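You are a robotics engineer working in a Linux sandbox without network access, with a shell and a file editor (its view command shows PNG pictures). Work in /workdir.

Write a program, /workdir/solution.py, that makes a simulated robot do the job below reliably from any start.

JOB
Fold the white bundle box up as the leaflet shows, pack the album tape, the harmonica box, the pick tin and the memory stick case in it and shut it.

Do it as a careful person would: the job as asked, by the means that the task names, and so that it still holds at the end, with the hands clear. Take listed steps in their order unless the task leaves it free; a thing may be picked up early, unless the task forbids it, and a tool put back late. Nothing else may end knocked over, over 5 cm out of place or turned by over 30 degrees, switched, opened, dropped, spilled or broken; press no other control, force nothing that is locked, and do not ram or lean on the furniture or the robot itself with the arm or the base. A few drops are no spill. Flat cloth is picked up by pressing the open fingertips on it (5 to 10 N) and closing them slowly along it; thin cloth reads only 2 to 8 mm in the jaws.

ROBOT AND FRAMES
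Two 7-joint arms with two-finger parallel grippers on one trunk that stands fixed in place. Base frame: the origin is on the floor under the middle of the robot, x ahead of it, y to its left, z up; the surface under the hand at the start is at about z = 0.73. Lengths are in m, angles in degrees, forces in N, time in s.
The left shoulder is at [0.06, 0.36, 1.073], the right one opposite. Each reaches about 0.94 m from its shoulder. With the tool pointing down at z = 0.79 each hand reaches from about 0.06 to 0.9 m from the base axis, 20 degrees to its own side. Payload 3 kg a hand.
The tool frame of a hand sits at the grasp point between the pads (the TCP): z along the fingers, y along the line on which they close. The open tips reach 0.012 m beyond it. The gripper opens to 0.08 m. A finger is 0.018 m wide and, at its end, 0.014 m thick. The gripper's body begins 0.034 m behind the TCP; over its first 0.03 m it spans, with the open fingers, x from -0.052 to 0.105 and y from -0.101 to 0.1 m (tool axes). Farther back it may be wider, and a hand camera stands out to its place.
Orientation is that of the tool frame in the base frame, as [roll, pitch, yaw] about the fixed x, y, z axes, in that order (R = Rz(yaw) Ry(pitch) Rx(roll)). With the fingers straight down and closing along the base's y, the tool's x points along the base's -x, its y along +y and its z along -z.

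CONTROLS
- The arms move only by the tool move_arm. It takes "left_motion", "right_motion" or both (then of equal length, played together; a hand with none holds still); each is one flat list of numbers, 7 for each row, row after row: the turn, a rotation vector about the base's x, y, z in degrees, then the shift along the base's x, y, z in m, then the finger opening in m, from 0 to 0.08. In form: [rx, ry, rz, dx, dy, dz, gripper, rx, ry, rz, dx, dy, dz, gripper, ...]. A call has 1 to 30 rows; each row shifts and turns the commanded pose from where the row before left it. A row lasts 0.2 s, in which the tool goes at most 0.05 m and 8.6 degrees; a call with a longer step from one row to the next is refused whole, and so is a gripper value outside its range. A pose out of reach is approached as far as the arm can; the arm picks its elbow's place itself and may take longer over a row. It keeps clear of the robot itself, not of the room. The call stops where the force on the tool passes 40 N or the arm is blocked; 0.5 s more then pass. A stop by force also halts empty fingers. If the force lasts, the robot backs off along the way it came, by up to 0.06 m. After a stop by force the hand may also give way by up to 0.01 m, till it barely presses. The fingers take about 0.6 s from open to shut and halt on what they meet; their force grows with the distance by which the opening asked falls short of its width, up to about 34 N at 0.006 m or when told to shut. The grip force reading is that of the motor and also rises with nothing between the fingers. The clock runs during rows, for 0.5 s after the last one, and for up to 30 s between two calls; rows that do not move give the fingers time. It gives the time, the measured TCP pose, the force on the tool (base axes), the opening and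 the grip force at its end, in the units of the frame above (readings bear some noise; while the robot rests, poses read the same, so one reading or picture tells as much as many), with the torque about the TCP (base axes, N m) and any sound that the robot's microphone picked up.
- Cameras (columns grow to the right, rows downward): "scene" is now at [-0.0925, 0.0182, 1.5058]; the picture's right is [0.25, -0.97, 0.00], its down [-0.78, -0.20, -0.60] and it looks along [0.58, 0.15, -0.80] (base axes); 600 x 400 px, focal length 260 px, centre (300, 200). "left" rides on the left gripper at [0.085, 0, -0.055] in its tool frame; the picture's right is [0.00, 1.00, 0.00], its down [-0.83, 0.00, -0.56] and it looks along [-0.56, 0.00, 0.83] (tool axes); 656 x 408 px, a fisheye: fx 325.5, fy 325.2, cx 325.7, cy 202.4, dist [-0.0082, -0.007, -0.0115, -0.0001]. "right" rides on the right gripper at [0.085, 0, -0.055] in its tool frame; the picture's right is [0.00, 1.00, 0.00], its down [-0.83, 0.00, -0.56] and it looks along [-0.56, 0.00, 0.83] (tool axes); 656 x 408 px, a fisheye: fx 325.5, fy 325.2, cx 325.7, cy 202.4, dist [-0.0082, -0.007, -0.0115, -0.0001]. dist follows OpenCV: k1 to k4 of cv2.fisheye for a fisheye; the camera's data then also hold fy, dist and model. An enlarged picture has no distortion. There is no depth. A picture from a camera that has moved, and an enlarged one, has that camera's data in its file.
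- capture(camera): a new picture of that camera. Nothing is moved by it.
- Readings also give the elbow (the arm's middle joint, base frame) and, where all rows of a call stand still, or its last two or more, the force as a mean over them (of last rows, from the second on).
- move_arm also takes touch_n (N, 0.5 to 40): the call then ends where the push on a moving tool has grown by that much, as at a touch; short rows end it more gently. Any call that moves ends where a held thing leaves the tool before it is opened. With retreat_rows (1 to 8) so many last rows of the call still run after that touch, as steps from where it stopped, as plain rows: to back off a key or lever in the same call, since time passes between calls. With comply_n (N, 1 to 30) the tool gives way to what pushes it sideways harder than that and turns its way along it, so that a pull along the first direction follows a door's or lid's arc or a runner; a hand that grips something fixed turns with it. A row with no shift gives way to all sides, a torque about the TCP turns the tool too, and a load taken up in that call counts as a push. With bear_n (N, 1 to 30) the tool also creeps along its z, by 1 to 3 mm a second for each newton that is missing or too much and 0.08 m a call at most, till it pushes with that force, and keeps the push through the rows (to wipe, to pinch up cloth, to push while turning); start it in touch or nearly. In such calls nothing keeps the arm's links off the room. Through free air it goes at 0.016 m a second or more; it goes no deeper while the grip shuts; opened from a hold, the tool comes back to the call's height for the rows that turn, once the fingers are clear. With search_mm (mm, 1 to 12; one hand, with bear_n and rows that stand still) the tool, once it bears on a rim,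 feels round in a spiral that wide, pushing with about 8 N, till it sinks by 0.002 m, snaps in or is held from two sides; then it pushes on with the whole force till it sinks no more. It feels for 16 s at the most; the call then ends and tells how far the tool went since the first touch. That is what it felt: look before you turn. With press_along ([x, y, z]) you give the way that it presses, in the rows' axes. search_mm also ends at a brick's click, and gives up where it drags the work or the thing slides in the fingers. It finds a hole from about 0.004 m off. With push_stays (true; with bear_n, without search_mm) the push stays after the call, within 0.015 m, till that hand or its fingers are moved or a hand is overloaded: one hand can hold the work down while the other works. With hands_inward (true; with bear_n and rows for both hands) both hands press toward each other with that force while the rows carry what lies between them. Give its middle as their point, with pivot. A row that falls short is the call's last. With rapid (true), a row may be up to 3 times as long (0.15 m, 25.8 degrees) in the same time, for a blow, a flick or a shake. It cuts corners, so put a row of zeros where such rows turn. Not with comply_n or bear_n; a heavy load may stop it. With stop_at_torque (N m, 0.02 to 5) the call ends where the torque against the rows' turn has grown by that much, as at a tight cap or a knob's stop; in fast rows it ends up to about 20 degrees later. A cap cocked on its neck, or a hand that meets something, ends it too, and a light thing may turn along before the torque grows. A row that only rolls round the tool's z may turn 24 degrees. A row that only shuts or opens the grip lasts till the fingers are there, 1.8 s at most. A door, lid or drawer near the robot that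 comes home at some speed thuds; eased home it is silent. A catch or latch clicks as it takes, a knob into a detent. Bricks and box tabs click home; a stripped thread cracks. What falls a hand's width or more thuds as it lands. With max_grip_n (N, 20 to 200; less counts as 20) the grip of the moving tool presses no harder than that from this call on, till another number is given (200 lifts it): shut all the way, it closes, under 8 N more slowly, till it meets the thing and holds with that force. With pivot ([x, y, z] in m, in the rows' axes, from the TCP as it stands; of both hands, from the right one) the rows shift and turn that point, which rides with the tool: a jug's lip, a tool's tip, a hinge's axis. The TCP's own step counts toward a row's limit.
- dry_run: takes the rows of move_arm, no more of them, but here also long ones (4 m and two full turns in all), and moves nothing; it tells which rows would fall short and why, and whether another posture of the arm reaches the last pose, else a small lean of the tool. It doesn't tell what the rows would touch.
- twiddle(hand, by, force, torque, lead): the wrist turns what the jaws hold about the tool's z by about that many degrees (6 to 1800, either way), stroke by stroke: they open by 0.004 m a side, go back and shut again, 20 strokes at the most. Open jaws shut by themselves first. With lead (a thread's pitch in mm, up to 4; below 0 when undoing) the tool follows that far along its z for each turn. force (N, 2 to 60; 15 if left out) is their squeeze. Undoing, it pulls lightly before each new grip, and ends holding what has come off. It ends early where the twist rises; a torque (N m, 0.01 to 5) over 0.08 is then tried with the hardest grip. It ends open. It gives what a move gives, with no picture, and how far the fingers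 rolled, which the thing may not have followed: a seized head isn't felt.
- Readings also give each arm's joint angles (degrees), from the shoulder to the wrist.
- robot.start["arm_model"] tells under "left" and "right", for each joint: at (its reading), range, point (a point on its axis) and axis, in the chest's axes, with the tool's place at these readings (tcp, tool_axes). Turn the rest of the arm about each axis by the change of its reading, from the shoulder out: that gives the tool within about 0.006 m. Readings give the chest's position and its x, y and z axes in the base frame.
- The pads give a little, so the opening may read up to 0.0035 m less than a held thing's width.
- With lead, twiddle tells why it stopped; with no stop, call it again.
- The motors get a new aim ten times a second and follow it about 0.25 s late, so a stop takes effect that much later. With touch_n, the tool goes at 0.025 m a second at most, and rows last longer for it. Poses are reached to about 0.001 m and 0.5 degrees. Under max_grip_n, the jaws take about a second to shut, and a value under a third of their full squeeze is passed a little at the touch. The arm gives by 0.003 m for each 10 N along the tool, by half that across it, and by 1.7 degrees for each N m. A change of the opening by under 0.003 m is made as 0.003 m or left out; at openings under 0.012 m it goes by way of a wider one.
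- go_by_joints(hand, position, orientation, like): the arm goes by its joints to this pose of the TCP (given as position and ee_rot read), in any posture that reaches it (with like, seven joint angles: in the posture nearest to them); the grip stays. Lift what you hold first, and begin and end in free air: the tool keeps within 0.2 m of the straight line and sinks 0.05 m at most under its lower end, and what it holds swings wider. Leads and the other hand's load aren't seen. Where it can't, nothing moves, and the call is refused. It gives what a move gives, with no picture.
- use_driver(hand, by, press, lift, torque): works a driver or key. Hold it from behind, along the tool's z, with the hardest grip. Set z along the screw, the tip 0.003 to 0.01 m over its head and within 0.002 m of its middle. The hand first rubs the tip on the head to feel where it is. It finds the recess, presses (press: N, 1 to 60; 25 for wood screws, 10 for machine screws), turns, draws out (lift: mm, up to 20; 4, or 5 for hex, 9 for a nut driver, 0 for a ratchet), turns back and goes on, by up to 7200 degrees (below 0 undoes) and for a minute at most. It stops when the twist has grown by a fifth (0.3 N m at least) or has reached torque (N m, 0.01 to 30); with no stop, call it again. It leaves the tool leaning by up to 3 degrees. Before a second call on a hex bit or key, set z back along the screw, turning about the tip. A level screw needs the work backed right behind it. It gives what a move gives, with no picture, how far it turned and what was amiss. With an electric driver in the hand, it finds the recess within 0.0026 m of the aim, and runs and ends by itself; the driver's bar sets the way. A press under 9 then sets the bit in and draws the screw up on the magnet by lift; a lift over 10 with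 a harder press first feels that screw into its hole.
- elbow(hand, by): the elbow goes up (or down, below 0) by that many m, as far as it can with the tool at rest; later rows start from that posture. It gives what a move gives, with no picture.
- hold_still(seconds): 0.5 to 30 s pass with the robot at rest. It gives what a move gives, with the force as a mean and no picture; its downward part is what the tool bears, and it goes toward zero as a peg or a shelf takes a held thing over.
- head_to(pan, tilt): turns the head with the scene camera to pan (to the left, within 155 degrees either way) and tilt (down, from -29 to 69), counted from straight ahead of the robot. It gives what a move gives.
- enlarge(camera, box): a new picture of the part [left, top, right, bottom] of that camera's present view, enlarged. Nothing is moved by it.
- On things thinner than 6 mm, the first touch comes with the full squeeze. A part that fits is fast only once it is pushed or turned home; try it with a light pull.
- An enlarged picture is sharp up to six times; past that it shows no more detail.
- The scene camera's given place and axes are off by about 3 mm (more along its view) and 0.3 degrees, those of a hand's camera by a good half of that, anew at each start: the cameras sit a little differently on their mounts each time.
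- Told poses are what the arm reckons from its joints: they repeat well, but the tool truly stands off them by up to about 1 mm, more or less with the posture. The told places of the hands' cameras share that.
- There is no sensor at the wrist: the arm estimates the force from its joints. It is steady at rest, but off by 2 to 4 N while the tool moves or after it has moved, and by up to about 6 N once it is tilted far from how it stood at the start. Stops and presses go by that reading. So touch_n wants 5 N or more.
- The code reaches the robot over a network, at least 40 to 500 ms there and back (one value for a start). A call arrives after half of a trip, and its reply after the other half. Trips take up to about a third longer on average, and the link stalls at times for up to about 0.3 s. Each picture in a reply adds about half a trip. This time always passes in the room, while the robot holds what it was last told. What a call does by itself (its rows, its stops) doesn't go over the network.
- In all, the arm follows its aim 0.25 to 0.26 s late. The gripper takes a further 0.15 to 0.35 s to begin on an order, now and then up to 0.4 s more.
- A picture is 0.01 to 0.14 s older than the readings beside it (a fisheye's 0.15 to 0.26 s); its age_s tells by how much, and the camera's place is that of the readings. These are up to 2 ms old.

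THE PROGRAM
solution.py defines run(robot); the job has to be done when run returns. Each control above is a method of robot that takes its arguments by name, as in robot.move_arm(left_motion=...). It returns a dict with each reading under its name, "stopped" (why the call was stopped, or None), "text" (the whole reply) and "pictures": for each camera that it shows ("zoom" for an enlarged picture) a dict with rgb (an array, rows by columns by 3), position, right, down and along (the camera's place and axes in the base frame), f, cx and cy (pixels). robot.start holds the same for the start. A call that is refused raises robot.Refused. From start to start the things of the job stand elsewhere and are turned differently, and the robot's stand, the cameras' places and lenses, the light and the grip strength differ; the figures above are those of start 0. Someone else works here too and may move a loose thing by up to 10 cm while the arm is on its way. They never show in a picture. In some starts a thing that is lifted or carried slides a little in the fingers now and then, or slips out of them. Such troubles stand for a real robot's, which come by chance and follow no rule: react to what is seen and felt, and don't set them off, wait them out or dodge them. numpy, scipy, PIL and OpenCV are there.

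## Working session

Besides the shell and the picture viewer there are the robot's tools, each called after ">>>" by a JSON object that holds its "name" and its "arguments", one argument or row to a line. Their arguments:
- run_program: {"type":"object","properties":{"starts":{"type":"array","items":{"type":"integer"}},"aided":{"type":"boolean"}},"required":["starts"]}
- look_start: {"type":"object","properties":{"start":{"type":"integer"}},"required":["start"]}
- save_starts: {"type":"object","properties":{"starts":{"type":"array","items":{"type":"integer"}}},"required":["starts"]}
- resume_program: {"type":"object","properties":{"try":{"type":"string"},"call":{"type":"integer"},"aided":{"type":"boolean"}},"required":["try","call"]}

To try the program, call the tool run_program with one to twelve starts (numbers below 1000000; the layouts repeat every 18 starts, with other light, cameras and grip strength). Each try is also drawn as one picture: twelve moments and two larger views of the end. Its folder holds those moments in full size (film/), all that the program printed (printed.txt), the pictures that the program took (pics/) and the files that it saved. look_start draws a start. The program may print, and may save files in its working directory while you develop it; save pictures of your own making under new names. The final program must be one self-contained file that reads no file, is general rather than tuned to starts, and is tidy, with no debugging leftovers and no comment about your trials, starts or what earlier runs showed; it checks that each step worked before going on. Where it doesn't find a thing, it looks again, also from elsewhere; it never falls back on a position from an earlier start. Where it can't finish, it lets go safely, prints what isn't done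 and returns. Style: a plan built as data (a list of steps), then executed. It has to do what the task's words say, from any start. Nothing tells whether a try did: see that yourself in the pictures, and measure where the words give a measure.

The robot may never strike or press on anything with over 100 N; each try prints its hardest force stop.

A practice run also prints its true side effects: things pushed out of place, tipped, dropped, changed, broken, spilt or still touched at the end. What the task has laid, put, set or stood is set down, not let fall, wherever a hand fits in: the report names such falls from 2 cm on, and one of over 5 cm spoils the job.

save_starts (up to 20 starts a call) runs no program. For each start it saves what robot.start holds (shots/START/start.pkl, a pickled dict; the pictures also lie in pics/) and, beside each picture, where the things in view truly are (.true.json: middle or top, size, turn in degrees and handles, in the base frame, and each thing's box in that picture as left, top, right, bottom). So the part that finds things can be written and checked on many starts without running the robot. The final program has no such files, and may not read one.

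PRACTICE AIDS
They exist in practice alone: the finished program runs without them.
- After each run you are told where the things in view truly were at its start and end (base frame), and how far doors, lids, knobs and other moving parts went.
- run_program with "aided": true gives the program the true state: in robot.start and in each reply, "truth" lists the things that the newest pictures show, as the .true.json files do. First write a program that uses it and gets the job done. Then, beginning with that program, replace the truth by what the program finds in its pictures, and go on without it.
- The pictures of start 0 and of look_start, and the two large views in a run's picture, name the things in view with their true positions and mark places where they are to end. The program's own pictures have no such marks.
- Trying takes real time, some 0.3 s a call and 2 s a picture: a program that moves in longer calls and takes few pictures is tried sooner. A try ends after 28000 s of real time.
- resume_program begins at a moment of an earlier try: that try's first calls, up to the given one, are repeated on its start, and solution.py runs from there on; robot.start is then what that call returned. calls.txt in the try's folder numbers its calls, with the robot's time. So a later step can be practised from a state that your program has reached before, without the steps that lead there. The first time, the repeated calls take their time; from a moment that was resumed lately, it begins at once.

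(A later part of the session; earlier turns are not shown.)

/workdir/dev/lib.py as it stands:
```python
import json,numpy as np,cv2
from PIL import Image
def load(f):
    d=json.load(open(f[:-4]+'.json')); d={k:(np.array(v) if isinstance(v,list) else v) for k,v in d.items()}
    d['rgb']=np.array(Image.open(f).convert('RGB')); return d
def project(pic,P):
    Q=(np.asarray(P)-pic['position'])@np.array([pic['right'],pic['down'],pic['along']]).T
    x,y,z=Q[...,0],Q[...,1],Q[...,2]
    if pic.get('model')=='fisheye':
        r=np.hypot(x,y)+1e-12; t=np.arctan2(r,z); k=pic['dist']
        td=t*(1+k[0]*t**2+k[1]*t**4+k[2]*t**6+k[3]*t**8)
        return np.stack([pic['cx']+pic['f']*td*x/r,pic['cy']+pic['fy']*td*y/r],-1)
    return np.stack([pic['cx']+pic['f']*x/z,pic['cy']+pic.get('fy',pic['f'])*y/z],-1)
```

```bash
cd /workdir/dev; cat src/g_job.py
```

```text
# ---------------------------------------------------------------- the job

HAND_AT = {FAR: "left", NEAR: "right"}
BACK, FRONT = 1, -1
OVER_BACK, OVER_FRONT = hand_rot(90, 0, 12), hand_rot(270, 0, -12)

Pair = namedtuple("Pair", "name hinge width bite_v squeeze twist sweep_v sweep_opening elbow")
SIDES = Pair("side", 106.5, 51.0, 50, 20, -20, 15, 60, 32)
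WINGS = Pair("wing", 102.0, 42.5, 210, 18, -25, 235, 30, 20)


def require(condition, complaint):
    if not condition:
        raise Trouble(complaint)


def stations(table):
    """Where the box is to lie for each part of the work."""
    fold_x = min(table.leaflet - 230, table.edge + 185)
    return {"fold": Place(fold_x, table.board + 240, 0),
            "wings": Place(min(table.leaflet - 160, table.edge + 245), table.board + 165, 34),
            "pack": Place(np.clip(510, table.edge + 125, table.leaflet - 135), table.board + 125, 5)}


def pad(side, u, v, z, lean, opening, twist=0):
    """The pad of the outer finger, facing the box's middle from that side."""
    rot = hand_rot(180 - 90 * side + twist, side * lean)
    return low((side * u, v, z), rot, opening, RIM * np.sign(twist), opening / 2)


def flank(pair, side, u, z, lean=4):
    """Both fingers' narrow faces, facing the box's middle from that side."""
    return low((side * u, pair.sweep_v, z), hand_rot(180, side * lean), pair.sweep_opening, side * RIM)


def on_panel(pair, angle, push, lean=4):
    """Where a flank has to aim to bear on a rising panel with that push (N)."""
    if angle <= 95:
        return (pair.hinge + pair.width * cos(angle) + 1.5 * sin(angle) - push / 2.1,
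                max(1, pair.width * sin(angle) - 1.5 * cos(angle) - 7.5), lean)
    radius = pair.width - 8.5
    return (pair.hinge + radius * cos(angle) + (1.5 - push / 2.3) * sin(angle),
            1.5 + radius * sin(angle) - (1.5 - push / 2.8) * cos(angle), lean)


def at_ear(side, end, angle, rise=0, gap=0):
    """The outer finger behind an ear that is turned in by that angle.

    At the ear nearest to the left shoulder the hand leans away from it, for the elbow's sake.
    """
    outward, opening, past = (np.interp(angle, *ends) for ends in (
        ((60, 120), (5, -5)), ((60, 120), (36, 14)), ((70, 110), (0, FINGER))))
    u = 108 - 44 * sin(angle) + (1.5 + gap) * cos(angle) - past
    v = 83.3 + 44 * cos(angle) + (1.5 + gap) * sin(angle)
    if (side, end) == (NEAR, BACK):
        outward, opening, rise = -15, 80, rise + 15
    rot = hand_rot(180 - 90 * end, side * outward, end * 12)
    return at((side * u, end * v, 19 + rise), rot, opening, -RIM, side * end * opening / 2)


def palm(u, z, roll, opening=10):
    """The underside of the left gripper's body, laid across the box's back end."""
    return at((u, 89, z), hand_rot(90, roll, 12), opening, depth=46.5)


def trailing(v, z, opening, lean, u=0):
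    """The pad of the right hand's finger that faces the lid."""
    return at((u, v, z), hand_rot(180, 0, -lean), opening, y=-opening / 2)


def leading(v, z, opening, lean, thickness=0.0):
    """The pad (or, with its thickness, the back) of the right hand's finger nearest to the lid."""
    return at((0, v, z), hand_rot(180, 0, -lean), opening, y=opening / 2 + thickness)


def side_grip(z, opening, tilt=0, v=-25, lean=12):
    """The right hand's fingers on both faces of the near side, tilting the box about its front edge."""
    front, raised = np.array([0, -88, 0]), turn("x", tilt)
    return Pose(front + raised.apply((-106.5, v, z) - front), raised * hand_rot(270, 0, -lean), opening)


def flap_pad(v, z, lean, opening, depth=16, u=10):
    """The pad of the left hand's finger that is farthest from the front wall."""
    return at((u, v, z), hand_rot(180, 0, lean), opening, y=opening / 2, depth=depth)


def lifter(v, z, lean=33, opening=0, depth=22, u=10):
    """The back of the left hand's finger that is nearest to the front wall."""
    return at((u, v, z), hand_rot(180, 0, lean), opening, y=-opening / 2 - FINGER - 0.17 * depth, depth=depth)


def lid_end(angle, radius=215):
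    """The lid's end, when it swings with the back wall about the floor's edge."""
    return 86.5 + radius * cos(angle), 1.5 + radius * sin(angle)


class Job:
    def __init__(self, robot):
        self.robot, self.arms = robot, Arms(robot)
        self.box, self.stations = {}, {}

    # -------- looking

    def picture(self, camera):
        return Picture(camera, self.robot.capture(camera=camera)["pictures"][camera])

    def adopt(self, state):
        self.box = state
        self.arms.place = Place(state["x"], state["y"], state["yaw"])

    def look(self, cameras, creases=()):
        """Measures the box's place and these creases, starting from the angles given for them."""
        time.sleep(0.3)
        guess = {**self.box, **self.arms.place._asdict(), **dict(creases)}
        spreads = {"x": 10, "y": 10, "yaw": 3, **{name: 15 for name in dict(creases)}}
        state, doubt = fit_box([self.picture(camera) for camera in cameras], guess, spreads)
        self.adopt(state)
        return doubt

    def find_blank(self):
        pictures = [Picture(camera, data) for camera, data in self.robot.start["pictures"].items()]
        scene = next(picture for picture in pictures if picture.camera == "scene")
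        score, guess = search_box(scene, {"x": 520, "y": 150, "yaw": 0}, 200, np.arange(-60, 61, 4))
        require(score > 0.3, "the blank is not seen")
        self.adopt(fit_box(pictures, guess, {"x": 10, "y": 10, "yaw": 4, **mount_spreads(CAMERAS)}, 20)[0])
        self.stations = stations(survey_table(scene, self.box))

    def calibrate(self):
        """Finds how the cameras sit on their mounts, from two views of the blank with each hand."""
        pictures = [self.picture(camera) for camera in CAMERAS]
        self.reach_edges(SIDES)
        pictures += [self.picture(camera) for camera in HANDS]
        self.adopt(fit_box(pictures, self.box, {"x": 10, "y": 10, "yaw": 3, **mount_spreads(CAMERAS)})[0])

    # -------- moving the box

    def elbow_out(self, most):
        """How far the left elbow swings out to clear the right arm; less where the table ends close by."""
        return most * np.interp(self.stations["fold"].y, (115, 250), (0.55, 1))

    def lies_at(self, station):
        miss = np.subtract(self.arms.place, self.stations[station])
        return np.hypot(miss[0], miss[1]) < 7 and abs(miss[2]) < 2.5

    def drag_blank(self):
        def fingers(z):
            return low((70, 125, z), hand_rot(180, 0, 10), 0), low((-20, -105, z), hand_rot(180), 0)

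        for _ in range(5):
            self.arms.move(*fingers(130))
            self.look(CAMERAS)
            if self.lies_at("fold"):
                return
            self.arms.move(*fingers(12))
            self.arms.move(*fingers(-1.5), step=4)
            self.arms.slide(HANDS, self.stations["fold"])
        raise Trouble("the blank does not follow the fingers")

    def take_near_side(self, v=-25, lean=12):
        self.arms.move(right=[side_grip(z, 30, 0, v, lean) for z in (130, 40)])
        self.arms.move(right=side_grip(40, 0, 0, v, lean), hold=3)
        require(self.arms.pose("right").opening < 8, "the near side is not between the fingers")

    def release_near_side(self):
        pose = self.arms.aim("right")._replace(opening=30)
        self.arms.move(right=[pose, pose, pose._replace(point=pose.point + (0, 0, 90))])

    def slide_box(self, station):
        self.take_near_side()
        self.arms.slide(["right"], self.stations[station])

    # -------- sides and wings

    def start_crease(self, pair, side):
        """Clamps the blank between two pads, one of which lifts its edge till the crease takes a set."""
        arms, edge = self.arms, pair.hinge + pair.width
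        opening = 76 if (pair, side) == (SIDES, FAR) else 46
        biter, holder = HAND_AT[side], HAND_AT[-side]

        def pads(u, z, other_u, other_z):
            return {biter: pad(side, u, pair.bite_v, z, 3.5, opening),
                    holder: pad(-side, other_u, pair.bite_v, other_z, 1.5, 80, pair.twist)}

        arms.move(**pads(edge + 13, 30, edge + 13, 30))
        arms.move(**pads(edge + 13, 4, edge + 13, 4), step=10)
        arms.move(**pads(edge + 11, -2, edge + 11, -1), step=3)
        arms.move(**pads(edge - 4, -2, edge - 4, -1), step=3, hold=1)
        u, other_u = (abs(arms.pose(hand).point[0] - pads(0, 0, 0, 0)[hand].point[0]) for hand in (biter, holder))
        u, shortening = u - 7, 0
        arms.move(**pads(u, -2, other_u - 5, -8), step=2, hold=1)
        for z in pair.width * np.array([0.18, 0.3, 0.41, 0.51]):
            u += shortening - np.clip((pair.squeeze - side * arms.force(biter)[0]) / 1.8, -3, 3)
            shortening = pair.width - np.sqrt(pair.width ** 2 - (z + 1) ** 2)
            u -= shortening
            arms.move(**pads(u, z, other_u - 5, -8), step=2, hold=1)
        arms.move(**pads(edge - 2.5, pair.width / 3, other_u - 5, -8), step=4)
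        arms.move(**pads(edge + 13, 12, edge + 13, 8), step=4)
        arms.move(**pads(edge + 13, 40, edge + 13, 40))
        name = f"{SIDE_NAME[side]} {pair.name}"
        self.look(CAMERAS, {name: 9})

    def reach_edges(self, pair):
        edge = pair.hinge + pair.width
        self.arms.swing("left", pad(FAR, edge + 13, pair.bite_v, 85, 3.5, 76), self.elbow_out(pair.elbow))
        self.arms.swing("right", pad(NEAR, edge + 40, pair.bite_v - 90, 85, 8, 60, pair.twist), -5)
        self.arms.move(right=pad(NEAR, edge + 30, pair.bite_v, 60, 8, 60, pair.twist))

    def flanks(self, pair, path, **manner):
        self.arms.move([flank(pair, FAR, *spot) for spot in path],
                       [flank(pair, NEAR, *spot) for spot in path], **manner)

    def raise_sides(self):
        self.arms.move(pad(FAR, 165, 50, 60, 3.5, 76), pad(NEAR, 185, 50, 40, 8, 60))
        self.arms.move(flank(SIDES, FAR, 165, 60), flank(SIDES, NEAR, 185, 40, 8))
        self.flanks(SIDES, [(170, 15)])
        self.flanks(SIDES, [(165, 3), (152, 3)], step=4)
        self.flanks(SIDES, [on_panel(SIDES, *bend) for bend in (
            (28, 15), (40, 12), (55, 9), (70, 7, 6), (90, 6, 10), (110, 6, 13), (125, 6, 14), (133, 6, 15))], step=4)
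        self.arms.wait(6)
        self.flanks(SIDES, [on_panel(SIDES, 110, 0, 13), (125, 42, 10), (135, 42, 8), (135, 75, 8)], step=10)
        self.look(CAMERAS, {"far side": 77, "near side": 77})

    def raise_wings(self):
        self.arms.move(pad(FAR, 165, 210, 70, 3.5, 46), pad(NEAR, 165, 210, 70, 3.5, 46))
        self.flanks(WINGS, [(165, 70), (165, 20)])
        self.flanks(WINGS, [(155, 2), (141, 2)], step=6)
        self.flanks(WINGS, [on_panel(WINGS, *bend) for bend in (
            (25, 12), (40, 9), (55, 7), (70, 6), (90, 5), (105, 5, 7), (120, 5, 10))]
            + [(81, 22, 13), (81, 12, 13), (81, 4, 13)], step=4, hold=15)
        self.flanks(WINGS, [(82, 20, 13), (90, 35, 13), (110, 45, 8), (130, 60, 4)], step=10)
        self.flanks(WINGS, [(135, 120)])
        self.look(CAMERAS, {"far wing": 89, "near wing": 89})

    # -------- ears and front wall

    def hold_floor(self):
        self.arms.move(flank(SIDES, FAR, 135, 110), low((-120, -120, 100), hand_rot(180), 60))
        self.arms.move(low((80, 140, 120), hand_rot(180), 60))
        self.arms.swing("left", low((40, 130, 120), OVER_BACK, 36), self.elbow_out(22))
        self.arms.swing("right", low((0, -80, 110), OVER_FRONT, 80), -5)
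        self.look(CAMERAS)
        self.arms.move(right=[low((0, -50, z), OVER_FRONT, 80) for z in (90, 10)])
        self.arms.move(right=low((0, -50, -5), OVER_FRONT, 80), step=4)

    def fold_ear(self, side, end):
        hand, top = ("left", 168) if end == BACK else ("right", 164)
        name = f"{SIDE_NAME[side]} {'back' if end == BACK else 'front'} ear"
        self.arms.move(**{hand: [at_ear(side, end, 0, rise, 17) for rise in (60, 0)]})
        self.arms.move(**{hand: [at_ear(side, end, angle) for angle in (*range(0, 141, 20), top)]}, step=9, hold=5)
        self.arms.move(**{hand: [*(at_ear(side, end, angle) for angle in (140, 115, 90)),
                                 at_ear(side, end, 80, 13, 6), at_ear(side, end, 80, 60, 12)]}, step=25)
        self.look([hand, "scene"], {name: 87, f"{SIDE_NAME[side]} side": 66 if end == BACK else 90})

    def hold_sides(self):
        """Lays the left gripper's body on the back ears, which holds both sides upright and the box down."""
        def prop(u, z):
            return low((u, -45, z), OVER_FRONT, 0, y=-FINGER)

        arms = self.arms
        arms.move([palm(20, 110, 5), palm(20, 72, 5)])
        arms.move([palm(20, 67, 5), palm(10, 62, 5), palm(0, 56, 5), palm(-1, 52, 5)], step=4)
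        arms.move(right=[low((0, -50, 8), OVER_FRONT, 80), low((0, -45, 85), OVER_FRONT, 60),
                         prop(-138, 85), prop(-138, 38)])
        arms.move(right=prop(-108, 42), step=7)
        arms.move([palm(-1, 50, 2.5), palm(-1, 43, 0, 30)], [prop(-108, 42), prop(-120, 42)], step=3, spin=1.5)
        arms.move(right=[prop(-125, 90), low((0, -130, 110), OVER_FRONT, 36)])
        self.look(["right", "scene"], {"far side": 90, "near side": 90})

    def raise_front(self):
        arms = self.arms
        arms.move(right=[trailing(-205, 90, 80, 3), trailing(-203, 8, 80, 3)])
        arms.move(right=[trailing(v, z, 80, 3) for v, z in (
            (-200, -0.5), (-188, -0.5), (-186, 12), (-179.5, 24), (-170, 33))], step=3, hold=1)
        arms.move(right=[trailing(-186, 24, 80, 3), trailing(-200, 10, 80, 8), trailing(-200, 2.5, 80, 10)], step=6)
        arms.move(right=[trailing(*spot) for spot in (
            (-190, 3, 80, 12), (-186, 8, 80, 20), (-181, 18, 80, 25), (-172, 32, 80, 28), (-155, 48, 80, 28),
            (-130, 62, 70, 20), (-108, 68, 45, 10))], step=4, spin=4, hold=2)
        arms.move(right=[trailing(-150, 75, 45, 10), trailing(-170, 100, 30, 10), leading(-180, 100, 0, 10, FINGER)])
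        self.look(["right", "scene"], {"front": 31, "top": 3, "inner": 14})

    def lock_front(self):
        arms = self.arms
        arms.move(right=leading(-180, 55, 0, 15, FINGER))
        arms.move(right=[leading(*spot, FINGER) for spot in (
            (-150, 60, 0, 18), (-122, 68, 0, 20), (-95, 75, 20, 20))], step=8)
        arms.move(right=[leading(*spot, FINGER) for spot in ((-78, 76, 30, 20), (-66, 73, 30, 20), (-55.5, 66, 30, 20))]
                  + [leading(*spot) for spot in (
                      (-56, 55, 38, 15), (-46, 49, 46, 10), (-36, 42, 56, 5), (-39.7, 26.7, 52, 0), (-47.8, 17, 44, -2),
                      (-58, 10.5, 33, -3), (-66, 10, 24, -3), (-72, 10, 16, -1))], step=4, spin=5, hold=1)
        before = arms.clicks
        for v, z in ((-76, 5), (-80, 5), (-74, 3), (-78, 2), (-73, 1)):
            arms.move(right=leading(v, z, 2 * (v + 83) + 2, 0), step=1.5, hold=2)
            if arms.clicks >= before + 2:
                break
        arms.move(right=[leading(-76, 12, 14, 0), leading(-68, 12, 30, 0), leading(-68, 90, 30, 0)], step=15)
        arms.move([palm(-1, 58, 0, 30), palm(0, 170, 0, 30)], side_grip(130, 30))
        self.look(CAMERAS, {"front": 90, "top": 85, "inner": 95})

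    def go_to_wings(self):
        self.arms.move(low((110, 180, 170), OVER_BACK, 30))
        self.slide_box("wings")
        self.release_near_side()

    # -------- flap and back wall

    def go_to_packing(self):
        self.arms.move(low((130, 260, 160), hand_rot(180), 30), [side_grip(130, 30)])
        self.look(CAMERAS)
        self.slide_box("pack")

    def fold_flap(self):
        def pinch(swing, bend=113, opening=0, back=0):
            v, z = lid_end(swing, 214 - 3 * min(1, swing / 50))
            return flap_pad(v + (43 + back) * cos(bend), z + (43 + back) * sin(bend), 90 - bend, opening)

        arms = self.arms
        arms.swing("left", flap_pad(340, 110, 20, 80), 0)
        self.look(CAMERAS)
        arms.move([flap_pad(373, 60, 35, 80), flap_pad(373, 22, 35, 80)])
        arms.move(right=side_grip(40, 0, 6), spin=1.5, hold=1)
        arms.move(flap_pad(343, 22, 35, 80), step=10)
        arms.move(right=[side_grip(40, 0), side_grip(36, 0)], step=2, spin=1.5)
        arms.move([flap_pad(300 + 43 * cos(bend), z + 43 * sin(bend), lean, opening) for bend, z, lean, opening in (
            (0, 22, 35, 30), (20, 16, 32, 16), (45, 8, 26, 8), (70, 1, 20, 0), (90, 1, 0, 0), (113, 1, -23, 0))],
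            step=5, spin=4, hold=2)
        arms.move([pinch(swing) for swing in (10, 25, 40, 52)], step=14, hold=10)
        arms.move([pinch(35), pinch(24, 100), pinch(24, 100, 20), pinch(24, 95, 40, 35), lifter(345, 120, 25)], step=18)
        self.look(["left", "scene"], {"back": 6, "lid": 9, "flap": 58})

    def raise_back(self):
        arms = self.arms
        arms.move([lifter(335, 46), lifter(298, 46)])
        arms.move([lifter(*lid_end(swing)) for swing in (20, 35, 50, 65, 80, 92, 102)], step=16, hold=1)
        arms.move([*(lifter(*lid_end(swing)) for swing in (80, 60, 45)), lifter(300, 150), lifter(300, 200, 15)], step=25)
        self.release_near_side()
        self.look(CAMERAS, {"back": 35, "lid": 8})
```

```bash
cd /workdir; ls runs | tail -8; cut -c1-260 runs/079_start4/log.txt | head -30; echo; cut -c1-230 runs/079_start8/log.txt | head -70
```

```text
074_start13
075_start13
076_start13
077_start13
078_start4
078_start5
079_start4
079_start8
== 0 find the blank (call 0)
== 1 lay the blank square (call 0)
   1 move t6.1 l p[ 69.5 125.6 144.7] f[-0.3  0.5 -0.4] g0.0 r p[ -20.4 -105.5  141.6] f[-0.7  2.6 -0.8] g0.0 
   LOOK 4 err 1.0 -0.7 yaw 17.2/17
   5 move t10.2 l p[ 69.5 126.5  26. ] f[-0.8  0.   0.7] g0.0 r p[ -20.1 -105.7   24.2] f[-1.2  0.1 -0.1] g0.0 
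   6 move t11.8 l p[ 69.3 127.1  16.4] f[-2.5  0.5  9.1] g0.0 r p[ -19.2 -105.    15. ] f[-5.8 -1.  11.2] g0.0 
   7 move t13.0 l p[ 69.1 129.2  17.4] f[-1.   0.7  0.1] g0.0 r p[ -22.  -101.6   15.6] f[-0.8  1.1  1.2] g0.0 stopped in row 3 (left hand): the force on the tool passed its limit at 40 N (the readings are from after the stop); the commanded
Traceback (most recent call last):
  File "solution.py", line 983, in run
    ok = perform(job, step) if 'perform' in globals() else step.action(job, *step.arguments)
                                                           ~~~~~~~~~~~^^^^^^^^^^^^^^^^^^^^^^
  File "solution.py", line 702, in drag_blank
    self.arms.slide(HANDS, self.stations["fold"])
    ~~~~~~~~~~~~~~~^^^^^^^^^^^^^^^^^^^^^^^^^^^^^^
  File "solution.py", line 478, in slide
    self.follow({hand: [to_table(self.aim(hand), place) for place in places] for hand in hands},
    ~~~~~~~~~~~^^^^^^^^^^^^^^^^^^^^^^^^^^^^^^^^^^^^^^^^^^^^^^^^^^^^^^^^^^^^^^^^^^^^^^^^^^^^^^^^^
  File "solution.py", line 497, in follow
    self.play(rows + [last] * hold, carrying)
    ~~~~~~~~~^^^^^^^^^^^^^^^^^^^^^^^^^^^^^^^^
  File "solution.py", line 523, in play
    raise Trouble(stop.split(" (the readings")[0])
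<run_path>.Trouble: stopped in row 3 (left hand): the force on the tool passed its limit at 40 N

   END 10 err 2.7 -8.5 yaw 17.2/17

== 0 find the blank (call 0)
== 1 lay the blank square (call 0)
   1 move t5.9 l p[ 70.  125.3 145.3] f[-0.3 -0.6  0.3] g0.0 r p[ -19.2 -105.6  142.9] f[ 0.3 -1.7 -1.4] g0.0 
   LOOK 4 err 0.1 -1.4 yaw -1.7/-2
   5 move t9.0 l p[ 70.1 126.7  26.6] f[ 1.1 -0.1  0.2] g0.0 r p[ -21.1 -104.6   24. ] f[ 0.7 -1.5  0.2] g0.0 
   6 move t10.4 l p[ 70.4 126.8  16.6] f[-0.5 -1.5  8. ] g0.0 r p[ -21.  -104.3   15.1] f[-1.7 -3.5  6.6] g0.0 
   7 move t13.6 l p[ 19.2 165.7  15.9] f[ 3.1 -3.7  7.2] g0.0 r p[-64.9 -68.1  15.1] f[ 3.1 -1.7  6.7] g0.0 
   8 move t15.7 l p[ 70.1 126.9 144.4] f[ 2.6  0.  -0.1] g0.0 r p[ -20.7 -105.3  142. ] f[-0.7 -0.9 -0.1] g0.0 
   LOOK 11 err 0.2 -1.3 yaw -0.6/-1
== 2 calibrate the cameras (call 11)
   15 go_b t19.1 l p[133.8  49.4 101.4] f[ 0.6 -0.1  0.4] g0.0 r p[ -25.  -104.1  142. ] f[ 0.2 -0.9 -1.1] g0.0 
   16 move t20.4 l p[132.9  50.6 100.4] f[ 1.6 -0.9  0.9] g76.4 r p[ -24.9 -104.2  142.1] f[ 0.  -1.4 -1.2] g0.0 
   17 go_b t22.3 l p[132.8  50.6 100.4] f[ 0.4 -0.8  0.2] g76.4 r p[-174.   -58.   103.1] f[ 0.8 -0.5 -1.1] g0.0 
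   18 move t23.5 l p[133.   50.5 100.3] f[ 0.5 -0.7  0.2] g76.4 r p[-174.   -59.1  103.5] f[ 0.2 -0.6 -1.7] g59.8 
   19 move t24.6 l p[132.9  50.5 100.4] f[ 1.6 -1.4 -0.9] g76.4 r p[-164.9   30.3   78.9] f[ 0.4 -2.3 -1. ] g59.8 
== 3 start the far side's crease (call 21)
   22 move t27.0 l p[133.1  50.5  45.2] f[1.1 1.2 0.2] g76.4 r p[-136.6   26.7   44.1] f[ 0.8 -1.1 -0.5] g79.8 
   23 move t28.2 l p[133.2  50.7  18.7] f[ 0.1 -0.6  0.7] g76.4 r p[-136.6   27.    17.3] f[-1.1 -1.2  0.4] g79.8 
   24 move t29.4 l p[131.1  50.3  14.8] f[0.4 0.3 4.3] g76.4 r p[-134.5   27.4   14.2] f[-1.2 -0.5  0.9] g79.8 
   25 move t31.3 l p[119.4  50.7  14.5] f[ 9.4 -0.6  2.7] g78.2 r p[-122.2   27.6   13.9] f[-6.7 -2.2  3.8] g80.0 
   26 move t33.4 l p[118.   51.2  15.3] f[17.3  1.2  0.2] g79.8 r p[-122.8   28.7   13.8] f[-15.1 -10.1  16.3] g80.0 
   27 move t35.3 l p[116.   51.5  27.3] f[19.1  1.8  0.8] g80.0 r p[-123.    29.    13.8] f[-15.3  -9.   16. ] g80.0 
   28 move t36.9 l p[113.9  51.6  34.1] f[19.7  1.9  2.8] g79.8 r p[-123.    29.    13.8] f[-15.1  -8.9  15.9] g80.0 
   29 move t38.4 l p[111.   51.5  40.5] f[17.2  2.2  4. ] g79.4 r p[-123.    29.    13.8] f[-15.1  -8.9  15.6] g80.0 
   30 move t40.0 l p[106.6  51.6  46.6] f[18.   2.9  6.8] g79.1 r p[-123.    29.1   13.7] f[-15.   -8.7  15.8] g80.0 
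   31 move t41.6 l p[118.3  51.4  33.4] f[4.2 1.1 1.5] g76.8 r p[-121.    30.1   13.8] f[-10.1  -3.7  13.5] g80.0 
   32 move t43.5 l p[132.7  50.3  27.1] f[0.3 1.7 0.3] g75.9 r p[-136.4   26.9   22.2] f[-0.1 -2.2 -1.7] g79.8 
   33 move t45.0 l p[133.2  50.6  55.1] f[ 1.2 -0.2 -0.1] g75.9 r p[-136.2   27.1   53. ] f[-0.1 -1.9 -1.4] g79.8 
   LOOK 36 err 1.0 -0.3 yaw -0.6/-1 fs=-16~1/16
== 4 start the near side's crease (call 36)
   37 move t47.2 l p[135.8  72.7  43.8] f[ 0.7 -0.9  1.5] g79.8 r p[-148.    48.6   43.4] f[ 2.3 -1.9 -1.7] g45.8 
   38 move t49.1 l p[135.6  72.8  17.7] f[-0.1  0.6 -0.1] g79.8 r p[-148.4   49.    18.1] f[ 0.5 -0.8 -2.3] g45.8 
   39 move t50.3 l p[134.6  72.5  14.2] f[2.6 0.3 4.2] g79.6 r p[-146.8   49.2   13.7] f[ 0.2 -3.1 -0.8] g45.8 
   40 move t52.0 l p[120.4  72.7  14.1] f[ 6.6 -0.   4.7] g79.8 r p[-135.    49.7   14. ] f[-8.3 -3.4  2.3] g47.6 
   41 move t53.8 l p[120.4  72.7  13.7] f[14.2  0.6 16.6] g79.8 r p[-134.4   50.    13.8] f[-13.5  -5.6   2.9] g48.1 
   42 move t55.8 l p[120.6  72.7  13.7] f[14.9  0.5 16.2] g79.8 r p[-133.    50.1   21.3] f[-14.5  -3.4  -2. ] g49.5 
   43 move t57.3 l p[121.2  73.   14. ] f[17.9  0.7 15.5] g79.8 r p[-130.3   50.8   26.7] f[-20.7  -2.9  -1.9] g50.4 
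   44 move t58.7 l p[121.3  73.   14. ] f[18.1  0.7 15.5] g79.8 r p[-127.3   51.1   36.3] f[-18.8  -1.5   2.6] g49.9 
   45 move t60.2 l p[121.4  73.   14. ] f[18.2  0.5 15.6] g79.8 r p[-125.7   51.    39.2] f[-18.8  -3.6   3.5] g49.9 
   46 move t62.7 l p[118.7  72.5  13.8] f[ 8.   0.7 19.1] g80.0 r p[-133.6   49.2   29.8] f[ 0.6 -0.6 -2.7] g46.5 
   47 move t64.7 l p[135.5  72.4  21.1] f[1.3 0.2 0.3] g79.8 r p[-149.6   49.2   24.7] f[ 0.1 -2.3 -0.9] g46.5 
   48 move t65.4 l p[135.6  73.1  53.6] f[ 0.8 -1.  -0.3] g79.8 r p[-149.3   48.7   51.2] f[ 1.4 -2.3 -1.8] g46.5 
   LOOK 51 err 1.0 -1.6 yaw -0.6/-1 ns=-11~2/12 (fs -16/16)
== 5 raise the sides (call 51)
   52 move t67.6 l p[127.4  51.5  74.9] f[ 1.   0.  -0.1] g75.9 r p[-157.6   49.2   55.7] f[ 1.7  0.5 -1.3] g59.8 
   53 move t70.6 l p[174.9  15.6  73.1] f[0.7 0.3 0.5] g59.8 r p[-195.5   13.6   51.7] f[ 1.9 -1.4 -0.6] g59.8 
   54 move t71.5 l p[179.9  15.2  28. ] f[-0.7  0.3  1.3] g59.8 r p[-180.9   13.5   25.7] f[ 0.3 -0.3 -1.5] g59.8 
   55 move t73.7 l p[164.2  15.1  17.2] f[ 7.4 -0.7  0.7] g60.0 r p[-166.    14.9   13.5] f[-7.1 -0.9  0.4] g59.8 
   56 move t80.1 l p[89.3 14.4 46.1] f[1.  1.8 1. ] g59.8 r p[-89.4  14.8  43.6] f[ 0.5 -1.3 -0.6] g59.8 
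   57 hold t86.6 l p[89.1 14.4 46. ] f[1.  2.1 1.8] g59.8 r p[-89.6  14.9  43.3] f[ 0.6 -1.4 -0.5] g59.8 
   58 move t89.4 l p[146.1  14.4  87.9] f[ 0.4 -1.3  0.6] g59.8 r p[-146.9   14.9   85.5] f[ 0.1 -0.9 -0.7] g59.8 
   LOOK 61 err -57.5 -0.3 yaw -0.4/-1 ns=77~15/25 fs=77~15/62
== 6 hold the floor down (call 61)
   62 move t91.9 l p[145.3  14.3 121.8] f[0.6 1.  1.1] g59.8 r p[-121.9 -119.5  109.4] f[-1.5 -1.4 -0.8] g59.8 
   63 move t93.7 l p[ 80.6 139.6 131.2] f[ 1.9 -0.5  0.1] g59.8 r p[-121.6 -120.   109.3] f[-0.6 -1.9 -1.5] g59.8 
   64 go_b t96.8 l p[ 40.1 132.  134.5] f[ 0.4 -0.6 -1.6] g59.8 r p[-121.6 -120.2  109.4] f[-1.4 -2.7 -1.1] g59.8 
   65 move t98.2 l p[ 40.  132.6 134.2] f[ 0.1 -0.9 -1.2] g35.9 r p[-121.6 -120.2  109.4] f[-1.5 -2.8 -1.1] g59.8 
   66 go_b t101.3 l p[ 40.1 132.6 134.2] f[ 1.  -1.1  0.1] g35.9 r p[  0.2 -82.2 123.9] f[-0.5 -0.4 -1.5] g59.8 
   67 move t102.6 l p[ 40.  132.5 134.2] f[ 0.8 -1.1 -0.1] g35.9 r p[  0.2 -82.3 124.3] f[-0.8 -1.7 -1. ] g79.8 
   LOOK 70 err -63.3 -1.2 yaw -1.0/-1 (ns 77/25)
   71 move t105.2 l p[ 44.5 133.3 134.2] f[ 0.  -1.  -0.6] g35.9 r p[ -0.3 -52.1  24.4] f[ 0.5 -1.7 -0.4] g79.8 
   72 move t106.6 l p[ 44.3 133.2 134.4] f[ 0.  -0.9 -0.8] g35.9 r p[ -0.3 -51.7  17. ] f[-3.9 -3.7 13. ] g80.0 
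== 7 fold the near back ear (call 72)
   73 move t108.5 l p[-85.7 139.   33. ] f[ 0.2  0.2 -0.7] g79.6 r p[ -0.2 -51.6  16.9] f[-3.2 -2.4 12. ] g80.0 
   74 move t113.8 l p[-43.1  52.3  33.8] f[1.8 0.8 1. ] g79.6 r p[ -0.  -51.5  16.9] f[-2.7 -2.5 12.1] g80.0 
   75 move t115.8 l p[-22.9 115.9  94. ] f[1.1 0.8 0.5] g79.6 r p[  0.1 -51.5  16.9] f[-2.3 -1.8 11.6] g80.0 
   LOOK 77 err -52.9 -6.3 yaw -0.4/0 ns=76~12/6 (fs 77/62) nbe=87~15/0
== 8 fold the far back ear (call 77)
   78 move t118.5 l p[109.6 138.4  31. ] f[ 1.  -0.2  0.7] g35.9 r p[-12.8 -46.8  16.9] f[-3.1 -2.9 12.9] g80.0 
   79 move t123.9 l p[75.8 52.4 28.6] f[ 1.4 -1.  -0.7] g13.8 r p[-12.8 -46.8  16.7] f[-2.  -1.6 11.9] g80.0 
```

```bash
cd /workdir/dev; cat vt.py; cat sheet.py; cat ed.py; cat sim.py; cat kin.py
```

```text
import sys,json,glob,pickle,time
sys.path.insert(0,'/workdir/dev')
from lib import load
for f in sorted(glob.glob('/workdir/dev/src/[a-d]*.py')): exec(compile(open(f).read(),f,'exec'))
from PIL import Image,ImageDraw
np.set_printoptions(precision=1,suppress=True,linewidth=200)
def pic(f):
    c=f.split('_')[-1][:-4]; return Picture('scene' if c=='zoom' else c,load(f))
def overlay(p,state,reach=2,k=2):
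    im=Image.fromarray(np.clip(p.rgb,0,255).astype('uint8')).resize((p.rgb.shape[1]*k,p.rgb.shape[0]*k),Image.BICUBIC); d=ImageDraw.Draw(im)
    m=edge_marks(placed_panels(state))
    for (i,o,_),c in zip(visible_marks(p,state),('red','blue')):
        for x,y in (p.pixels(mark_places(m,i,o),state)+.5)*k: d.ellipse([x-1.5,y-1.5,x+1.5,y+1.5],fill=c)
    for e,c in zip(measure_edges(p,state,reach),('yellow','cyan')):
        for x,y in (e.pixel+.5)*k: d.ellipse([x-1,y-1,x+1,y+1],fill=c)
    return im
def truth(i): return {t['name']:t for c in('scene','left','right') for t in json.load(open(f'/workdir/shots/{i}/pics/000_{c}.true.json'))['things']}
def mounts(*cams): return mount_spreads(cams)
def sheet(ims,cols,f='/tmp/a.png'):
    w,h=max(i.size[0] for i in ims),max(i.size[1] for i in ims); W=Image.new('RGB',(w*cols,h*-(-len(ims)//cols)))
    for i,im in enumerate(ims): W.paste(im,(i%cols*w,i//cols*h))
    W.save(f)
import sys,glob
from PIL import Image,ImageDraw
# usage: sheet.py run cols [pattern] [scale] [first] [last]
run=sorted(glob.glob(f'/workdir/runs/*{sys.argv[1]}_*'))[-1] if sys.argv[1]!='last' else sorted(glob.glob('/workdir/runs/*'))[-1]
cols=int(sys.argv[2]); pat=sys.argv[3] if len(sys.argv)>3 else 'zoom'; sc=float(sys.argv[4]) if len(sys.argv)>4 else 1
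fs=[f for f in sorted(glob.glob(run+'/pics/*.png')) if any(p in f.split('/')[-1] for p in pat.split(',')) and '/000_' not in f]
if len(sys.argv)>5: fs=fs[int(sys.argv[5]):int(sys.argv[6]) if len(sys.argv)>6 else None]
if not fs: Image.new("RGB",(20,20)).save("/tmp/a.png"); sys.exit("no pictures")
w,h=int(600*sc),int(400*sc)
W=Image.new('RGB',(w*cols,h*(-(-len(fs)//cols))))
for i,f in enumerate(fs):
    im=Image.open(f).convert('RGB').resize((w,h),Image.LANCZOS); ImageDraw.Draw(im).text((3,3),f.split('/')[-1][:-4],fill=(255,255,0)); W.paste(im,((i%cols)*w,(i//cols)*h))
W.save('/tmp/a.png'); print(run,len(fs))
import re
class Ed:
    def __init__(s,name):
        import glob; s.p=glob.glob(f'/workdir/dev/src/{name}*.py')[0] if '/' not in name else name; s.s=open(s.p).read()
    def __enter__(s): return s
    def __exit__(s,t,*a):
        if t is None: open(s.p,'w').write(s.s)
    def rep(s,a,b,n=1):
        assert s.s.count(a)==n,(a,s.s.count(a)); s.s=s.s.replace(a,b)
    def fn(s,name,text):
        """replace a def (function or method) by text"""
        m=re.search(r'^( *)def '+name+r'\(',s.s,re.M); assert m,name; ind=m[1]; lines=s.s[m.start():].split('\n'); k=1
        while k<len(lines) and (not lines[k].strip() or lines[k].startswith(ind+' ')): k+=1
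        while not lines[k-1].strip(): k-=1
        rest='\n'.join(lines[k:])
        s.s=s.s[:m.start()]+(text.strip('\n')+'\n'+rest if text.strip() else rest.lstrip('\n'))
# offline kinematic check of the plan:  sim.py [layouts] [first step] [last step]
import sys,glob,pickle
sys.path.insert(0,'/workdir/dev')
import kin as K
for f in sorted(glob.glob('/workdir/dev/src/*.py')): exec(compile(open(f).read(),f,'exec'))
np.set_printoptions(precision=0,suppress=True,linewidth=200)
LAY=pickle.load(open('/workdir/dev/layouts.pkl','rb'))
class Refused(Exception): pass
class Fake:
    Refused=Refused
    def __init__(s,i):
        s.start=pickle.load(open(f'/workdir/shots/{i}/start.pkl','rb')); s.t=0; s.i=i
        s.q={h:np.array(s.start[h+'_joint angles']) for h in HANDS}; s.g={h:80. for h in HANDS}
        s.cmd={h:(1000*np.array(s.start[h+'_position']),turn('xyz',s.start[h+'_ee_rot'])) for h in HANDS}
        s.table,_,T=LAY[i]; s.T=T; lf=T.get('box leaflet')
        s.leaf=(np.array(lf['centre'][:2])*1000,lf['yaw']+90) if lf else (np.array([s.table[2]+108,LAY[i][1][1]+50]),0)
        s.wall=s.table[1] if i!=8 else 770; s.reset(); s.goods=[n for n in('album tape','harmonica box','pick tin','memory stick case')]
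    def reset(s): s.w={}
    def rec(s,k,v,info=''):
        if k not in s.w or v<s.w[k][0]: s.w[k]=(v,info)
    def check(s):
        S={h:K.spheres(h,s.q[h],s.g[h]) for h in HANDS}
        A={h:np.vstack([v for k,v in S[h].items() if k not in('base','sh','upper')]) for h in HANDS}
        d=np.linalg.norm(A['left'][:,None,:3]-A['right'][None,:,:3],axis=2)-A['left'][:,None,3]-A['right'][None,:,3]
        if d.min()<s.w.get('gap',(1e9,))[0]: s.rec('gap',d.min(),'/'.join(K.gap(S['left'],S['right'])[1:]) if d.min()<30 else '')
        for h in HANDS:
            a=A[h]; l=turn('z',-s.leaf[1]).apply(a[:,:3]-(*s.leaf[0],730))
            z=np.clip(l[:,2],0,265); front=-96.5+z*96.5/265*1.0
            dx=np.maximum(front-l[:,0],0)*cos(20); dy=np.maximum(abs(l[:,1])-210,0); dz=np.maximum(l[:,2]-265,0)
            s.rec('leaf',(np.sqrt(dx**2+dy**2+dz**2)-a[:,3]).min(),h[0])
            s.rec('wall',*min(((np.hypot(np.maximum(s.wall-v[:,1],0),np.maximum(s.table[0]-25-v[:,0],0))-v[:,3]).min(),k) for k,v in S[h].items()))
            lo,hi=np.array(K.M[h]['range']).T; m=np.minimum(s.q[h]-lo,hi-s.q[h]); s.rec('lim',m.min(),f'{h[0]}{m.argmin()+1}')
            own=K.gap({k:S[h][k] for k in('body','cam','l7','grip','l6','wrist')},{k:S[h][k] for k in('base','sh','upper')}); s.rec('own',own[0],h[0]+own[1]+'/'+own[2])
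            for n in s.goods:
                t=s.T[n]; l=abs(turn('z',-t['yaw']).apply(a[:,:3]-1000*np.array(t['centre'])))-500*np.array(t['size'])
                s.rec('goods',(np.linalg.norm(np.maximum(l,0),axis=1)-a[:,3]).min(),n[:5])
    def reply(s):
        r={'stopped':None,'text':'heard: click, click','t':s.t}
        for h in HANDS: r.update({h+'_position':s.cmd[h][0]/1000,h+'_ee_rot':s.cmd[h][1].as_euler('xyz',degrees=True),h+'_opening':s.g[h]/1000,h+'_force':np.array([19.*(1 if h=='left' else -1),0,20]),h+'_joint angles':s.q[h]})
        return r
    def hold_still(s,seconds): s.t+=seconds; return s.reply()
    def move_arm(s,left_motion=None,right_motion=None,**k):
        R={h:np.reshape(m,(-1,7)) for h,m in zip(HANDS,(left_motion,right_motion)) if m is not None}; n=len(next(iter(R.values()))); assert n<=30; acc=0
        for i in range(n):
            for h in R:
                r=R[h][i]; assert np.linalg.norm(r[:3])<=8.6 and np.linalg.norm(r[3:6])<=.05
                s.cmd[h]=(s.cmd[h][0]+r[3:6]*1000,Rotation.from_rotvec(r[:3],degrees=True)*s.cmd[h][1]); s.g[h]=r[6]*1000
                acc+=np.linalg.norm(r[3:6])*1000+3*np.linalg.norm(r[:3])
            if acc>20 or i==n-1:
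                acc=0
                for h in R:
                    s.q[h],e=K.ik(h,s.cmd[h][0],s.cmd[h][1].as_matrix(),s.q[h],it=12); s.rec('reach',-e,h[0])
                s.check()
        s.t+=.2*n+.9; return s.reply()
    def go_by_joints(s,hand,position,orientation,like):
        p,R=1000*np.array(position),turn('xyz',orientation); q,e=K.ik(hand,p,R.as_matrix(),like)
        if e>1: s.rec('refused',-e,hand[0]); raise Refused()
        q0=s.q[hand]; n=int(abs(q-q0).max()/10)+1
        for k in range(n): s.q[hand]=q0+(q-q0)*(k+1)/n; s.check()
        s.cmd[hand]=(p,R); s.t+=1+n*.25; return s.reply()
class Dry(Job):
    def picture(s,c): pass
    def look(s,cameras,creases=()):
        s.robot.t+=1+.3*len(cameras); s.box.update(dict(creases)); return {k:0 for k in dict(creases)}
    def find_blank(s):
        t,b,_=LAY[s.robot.i]; s.adopt(dict(zip(('x','y','yaw'),b))); s.stations=stations(Table(*t))
    def calibrate(s): s.reach_edges(SIDES)
LIM={'gap':22,'leaf':8,'wall':15,'lim':5,'own':10,'goods':8,'reach':-1,'refused':0}
def sim(i,verbose=False,last=99):
    r=Fake(i); j=Dry(r); out=[]
    for k,st in enumerate(PLAN[:last+1]):
        r.reset(); getattr(j,st.action.__name__)(*st.arguments)
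        bad=' '.join(f'{n}={v:.0f}{info}' for n,(v,info) in r.w.items() if v<LIM[n])
        if verbose: print(k,st.what[:24].ljust(24),round(r.t),r.q['left'],round(K.swivel('left',r.q['left'])),r.q['right'],round(K.swivel('right',r.q['right'])),bad)
        elif bad: out.append(f'{k}:{bad}')
    return f'L{i} '+str(np.array(list(j.stations.values()))[:,:2].ravel())+' '+' | '.join(out)
if __name__=='__main__':
    ls=[int(x) for x in sys.argv[1].split(',')] if sys.argv[1]!='all' else range(18)
    if len(ls)==1: print(sim(ls[0],True))
    else:
        from multiprocessing import Pool
        for l in Pool(2).imap(sim,ls): print(l)
import pickle,numpy as np
from scipy.spatial.transform import Rotation as Rot
M=pickle.load(open('/workdir/shots/0/start.pkl','rb'))['arm_model']
CH=np.array([0,0,1073.1])
def rod(a,t):
    K=np.array([[0,-a[2],a[1]],[a[2],0,-a[0]],[-a[1],a[0],0]]); return np.eye(3)+np.sin(t)*K+(1-np.cos(t))*K@K
PT={h:np.array(M[h]['point'])*1000+CH for h in M}; AX={h:np.array(M[h]['axis'])/np.linalg.norm(M[h]['axis'],axis=1)[:,None] for h in M}
def fk(h,q):
    R=np.eye(3); t=np.zeros(3); P=[];A=[]
    for i in range(7):
        P.append(R@PT[h][i]+t); A.append(R@AX[h][i])
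        Q=rod(AX[h][i],np.radians(q[i]-M[h]['at'][i])); t=t+R@(PT[h][i]-Q@PT[h][i]); R=R@Q
    return np.array(P),np.array(A),R@(np.array(M[h]['tcp'])*1000+CH)+t,R@np.array(M[h]['tool_axes']).T
def swivel(h,q):
    P,A,p,R=fk(h,q); w=P[5]-P[0]; w/=np.linalg.norm(w); e=P[3]-P[0]; e-=w*(e@w); up=np.array([0,0,1.])-w*w[2]; up/=np.linalg.norm(up)
    return np.degrees(np.arctan2(e@np.cross(up,w),e@up))   # + = elbow to the left
def seg(a,b,r,n=None):
    n=n or max(2,int(np.linalg.norm(b-a)/20)+1); return np.c_[np.linspace(a,b,n),np.full(n,r)]
def hand_spheres(p,R,g=40):
    T=lambda x,y,z: p+R@np.array([x,y,z],float)
    S={'body':np.vstack([seg(T(0,-82,-54),T(0,82,-54),20)]+[seg(T(x,-80,-80),T(x,80,-80),22) for x in(-9,9)]),
       'fingers':np.vstack([np.vstack([seg(T(0,s*(g/2+7),4),T(0,s*(g/2+7),-6),8.5),seg(T(0,s*(g/2+9),-10),T(0,s*(g/2+15),-30),11)]) for s in(-1,1)]),
       'cam':np.vstack([seg(T(85,0,-57),T(85,0,-60),25),seg(T(85,0,-80),T(40,0,-100),14)]),
       'box':seg(T(-36,-15,-62),T(-36,15,-62),17),
       'l7':seg(T(0,0,-130),T(0,0,-250),47),'grip':seg(T(30,0,-132),T(62,0,-132),26)}
    return S
def spheres(h,q,g=40,side=-1):
    P,A,p,R=fk(h,q); S=hand_spheres(p,R,g); w=P[5]; a=A[5]*side; f=A[4]; f=f*np.sign(f@(P[3]-w))
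    S['l6']=seg(w,P[6],48)
    S['wrist']=seg(w-a*5,w+a*75,50)
    S['fore']=np.vstack([seg(w+f*200,w+f*384,58),seg(w+a*75,w+f*200+a*60,40)])
    S['elbow']=seg(P[3]-A[3]*60,P[3]+A[3]*60,62)
    S['upper']=seg(P[0],P[2],62)
    S['sh']=seg(P[0]-A[1]*60,P[0]+A[1]*60,66)
    S['base']=np.vstack([seg(P[0],P[0]-(0,0,200),66),seg(P[0]-(20,0,280),P[0]-(60,0,280),90)])
    return S
def gap(S,T):
    best=(1e9,)
    for a in S:
        for b in T:
            d=(np.linalg.norm(S[a][:,None,:3]-T[b][None,:,:3],axis=2)-S[a][:,None,3]-T[b][None,:,3]).min()
            if d<best[0]: best=(round(d),a,b)
    return best
def ik(h,p,R,q0,sw=None,it=60):
    """nearest solution (least-norm steps); with sw the swivel is held"""
    q=np.array(q0,float); lo,hi=np.array(M[h]['range']).T
    for _ in range(it):
        P,A,t,Q=fk(h,q); e=np.r_[p-t,200*Rot.from_matrix(R@Q.T).as_rotvec()]
        J=np.vstack([np.cross(A,t-P).T,200*A.T])
        if sw is not None:
            s=swivel(h,q); J=np.vstack([J,[200*(swivel(h,q+np.eye(7)[i]*.01)-s)/.01 for i in range(7)]]); e=np.r_[e,200*np.radians(sw-s)]
        n=np.linalg.norm(e)
        if n<.05: break
        q=np.clip(q+np.degrees(J.T@np.linalg.solve(J@J.T+30*np.eye(len(e)),e*min(1,60/n))),lo,hi)
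    return q,n
```

```bash
cd /workdir/dev; grep -n "^def \|^    def " xbase.py | cut -c1-150; ls ../runs/079_start4 ../runs/079_start4/film ../runs/079_start8/film; cat ../runs/079_start4/calls.txt | cut -c1-200 | head -12
```

```text
5:def rot(ax,a): return Rot.from_euler(ax,a,degrees=True)
9:    def __init__(s,robot):
14:    def note(s,r):
19:    def frame(s):
21:    def world(s,h): return np.array(s.r[h+'_position'])*1000,Rot.from_euler('xyz',s.r[h+'_ee_rot'],degrees=True)
22:    def pose(s,h):
24:    def aim(s,h):
26:    def sync(s,*hs):
28:    def force(s,h): return s.B.inv().apply(s.r[h+'_force'])
29:    def show(s,tag,hs=('left','right')):
31:    def ang(s,tag='',look=True):
35:    def zoom(s,p=(0,0,20),half=200):
40:    def extra(s):
42:    def cap(s,h):
44:    def go(s,left=None,right=None,v=30,w=8,hold=0,soft=False,**kw):
70:def down(cam,*leans):
75:def tip(p,R,toward=None,g=0):
84:def state(b,tag='',cams=('scene',)):
89:def home(b,x,y): b.O=np.array([x,y,730.]); b.B=rot('z',0)
90:def drag(b,dx,dy):
95:def pad(p,R,toward,g=80):
101:def far(c,z,t=3.5): return pad((157.5-c,V,z),down(270,(0,t)),180)
102:def near(c,z,t=4.5): return pad((-157.5+c,V,z),down(270,(180,t)),0,50)
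103:def foot(c,z): return tip((108-c,V-10,z),down(180,(0,3)),180,50)
104:def carry(b,x,y):
115:def sd(a): return np.sin(np.radians(a))
116:def cd(a): return np.cos(np.radians(a))
117:def xf(s,u,z,t=4,g=80,v=15):
120:def both(b,pts,**kw):
123:def pf(s,u,z,t=3.5,g=80,v=V): return pad((s*u,v,z),down(CAM[s],(90-90*s,t)),90+90*s,g)
124:def arc(th,A,L=51,k=2.35):
129:def crack(b,s):
131:    def go(pts,uo,**kw): b.go(**{me:[pf(s,u,z,3,OPEN[s]) for u,z in pts],ot:[pf(-s,u,-4,3,OPEN[-s]) for u in uo]},**kw)
138:def crack(b,s):
140:    def go(u,z,uo=None,zo=0,**kw):
150:def sweep(th,N,d=9):
153:def press(b,h,u,v,R,P,g=80,up=90):
155:def earpose(s,e,ph,R,r=36,z=24,off=0):
159:def ear(b,h,s,e,top,hold=0):
167:def jaws(s,e,ui,uo,v,z,lean=12):
169:def ear(b,h,s,e,last=84,hold=5):
176:def rod(a,t):
179:def fk(h,q):
185:def swivel(h,q):
188:def ik(h,p,R,q0,sw=None,it=60):
201:def byj(b,h,pose,sw):
207:def jaws(s,e,ui,uo,v,z,inward=0,lean=12):
209:def ear(b,h,s,e,last=84,hold=5):
214:def press(b,h,u,v,R,P,g=80,up=90):
218:def earp(s,e,ph,z=17,off=0,r=44,lean=12):
225:def ear(b,h,s,e,top=145,hold=5):
231:def fp(v,z,t=3,g=45,u=0): return pad((u,-v,z),down(180,(270,t)),90,g)
232:def assume(b,h,pose): b.cmd[h]=(b.O+b.B.apply(pose[0]),b.B*pose[1]); b.g[h]=pose[2]
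233:def lead(v,z,g,t,corner=13,u=0):
236:def palm(u,z,roll=0,g=10,v=89,lean=12):
240:def trail(v,z,g,t,u=0):
242:def ear(b,h,s,e,top=160,hold=2):
247:def palm_on(b):
256:def go(s,left=None,right=None,v=30,w=8,hold=0,soft=False,carrying=False,**kw):
295:def crack(b,s,H=106.5,L=51,v=50,k=1,xface=False):
298:    def go(u,z,uo=None,zo=0,**kw):
308:def wsweep(th,N,H=102,L=42.5,d=9):
311:def slide(b,x,y,yaw):
319:def byj(b,h,pose,sw):
322:def crack(b,s,H=106.5,L=51,v=50,k=1,g=46,t=3.5):
324:    def go(u,z,uo=None,zo=0,**kw):
334:def bite(b,h,head,cam,E,L,lat,g=42,t=4,lag=7.5,top=36):
342:def bite_pair(b,H,L,v,P=22,uh=68):
349:def hold_down(b,h,u,v,R,P,g=60,up=30,push=(0,0)):
353:def bite(b,h,head,cam,E,L,lat,g=46,t=3.5,lag=10,top=36):
361:def bite_pair(b,H,L,v,P=25,uh=62,sides=(1,-1)):
368:def rim(s,g,d):
370:def pc(s,u,z,t,g,v,d):
375:def crack(b,s,H=106.5,L=51,v=50,n=20,d=0,g=46,t=3.5):
377:    def go(u,z,uo=None,zo=0,**kw):
388:def crack(b,s,H=106.5,L=51,v=50,n=20,d=0,g=46,t=3.5):
390:    def go(u,z,uo=None,zo=0,**kw):
401:def sidegrip(z=40,g=0,tilt=0,v=-25):
403:def fl(v,z,lean,g,dep,u=-40):
405:def xl(v,z,lean,dep,u=-20,g=20):
407:def fl(v,z,lean,g,dep,u=-30):
409:def ol(v,z,lean,dep=0,u=-30):
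412:def slide2(b,x,y,yaw):
417:def item(b,name):
419:def camfor(long_axis):
421:def items(b,tag=''):
423:def ff(v,z,lean,g,u):
425:def sg(z,g,v=-50,lean=28): return (np.array([-106.5,v,z]),down(270,(270,lean)),g)
426:def lidp(ph,s=145,u=0,n=0):
430:def pinch(a,tw=113,g=0,back=0):
432:def pack(b):
437:    def lay(h,lean,g=10):
449:def fo(v,z,lean,dep=0,u=0,corner=13):
452:def lidq(ph,s,lean=33):
454:def clampl(eps,va=92,za=40,n=0):
457:def tuck(v,z,lean=15):
../runs/079_start4:
calls.txt
dev.pkl
film
film.png
log.txt
pics
printed.txt
solution.py

../runs/079_start4/film:
00_0s.png
01_0s.png
02_6s.png
03_6s.png
04_7s.png
05_7s.png
06_12s.png
07_12s.png
08_13s.png
09_13s.png
10_14s.png
11_14s.png

../runs/079_start8/film:
00_0s.png
01_22s.png
02_44s.png
03_72s.png
04_103s.png
05_124s.png
06_159s.png
07_182s.png
08_247s.png
09_294s.png
10_325s.png
11_344s.png
1 6.1 s move_arm
2 6.7 s capture
3 7.0 s capture
4 7.4 s capture
5 10.2 s move_arm
6 11.8 s move_arm
7 13.0 s move_arm
8 13.2 s capture
9 13.6 s capture
10 14.0 s capture
```

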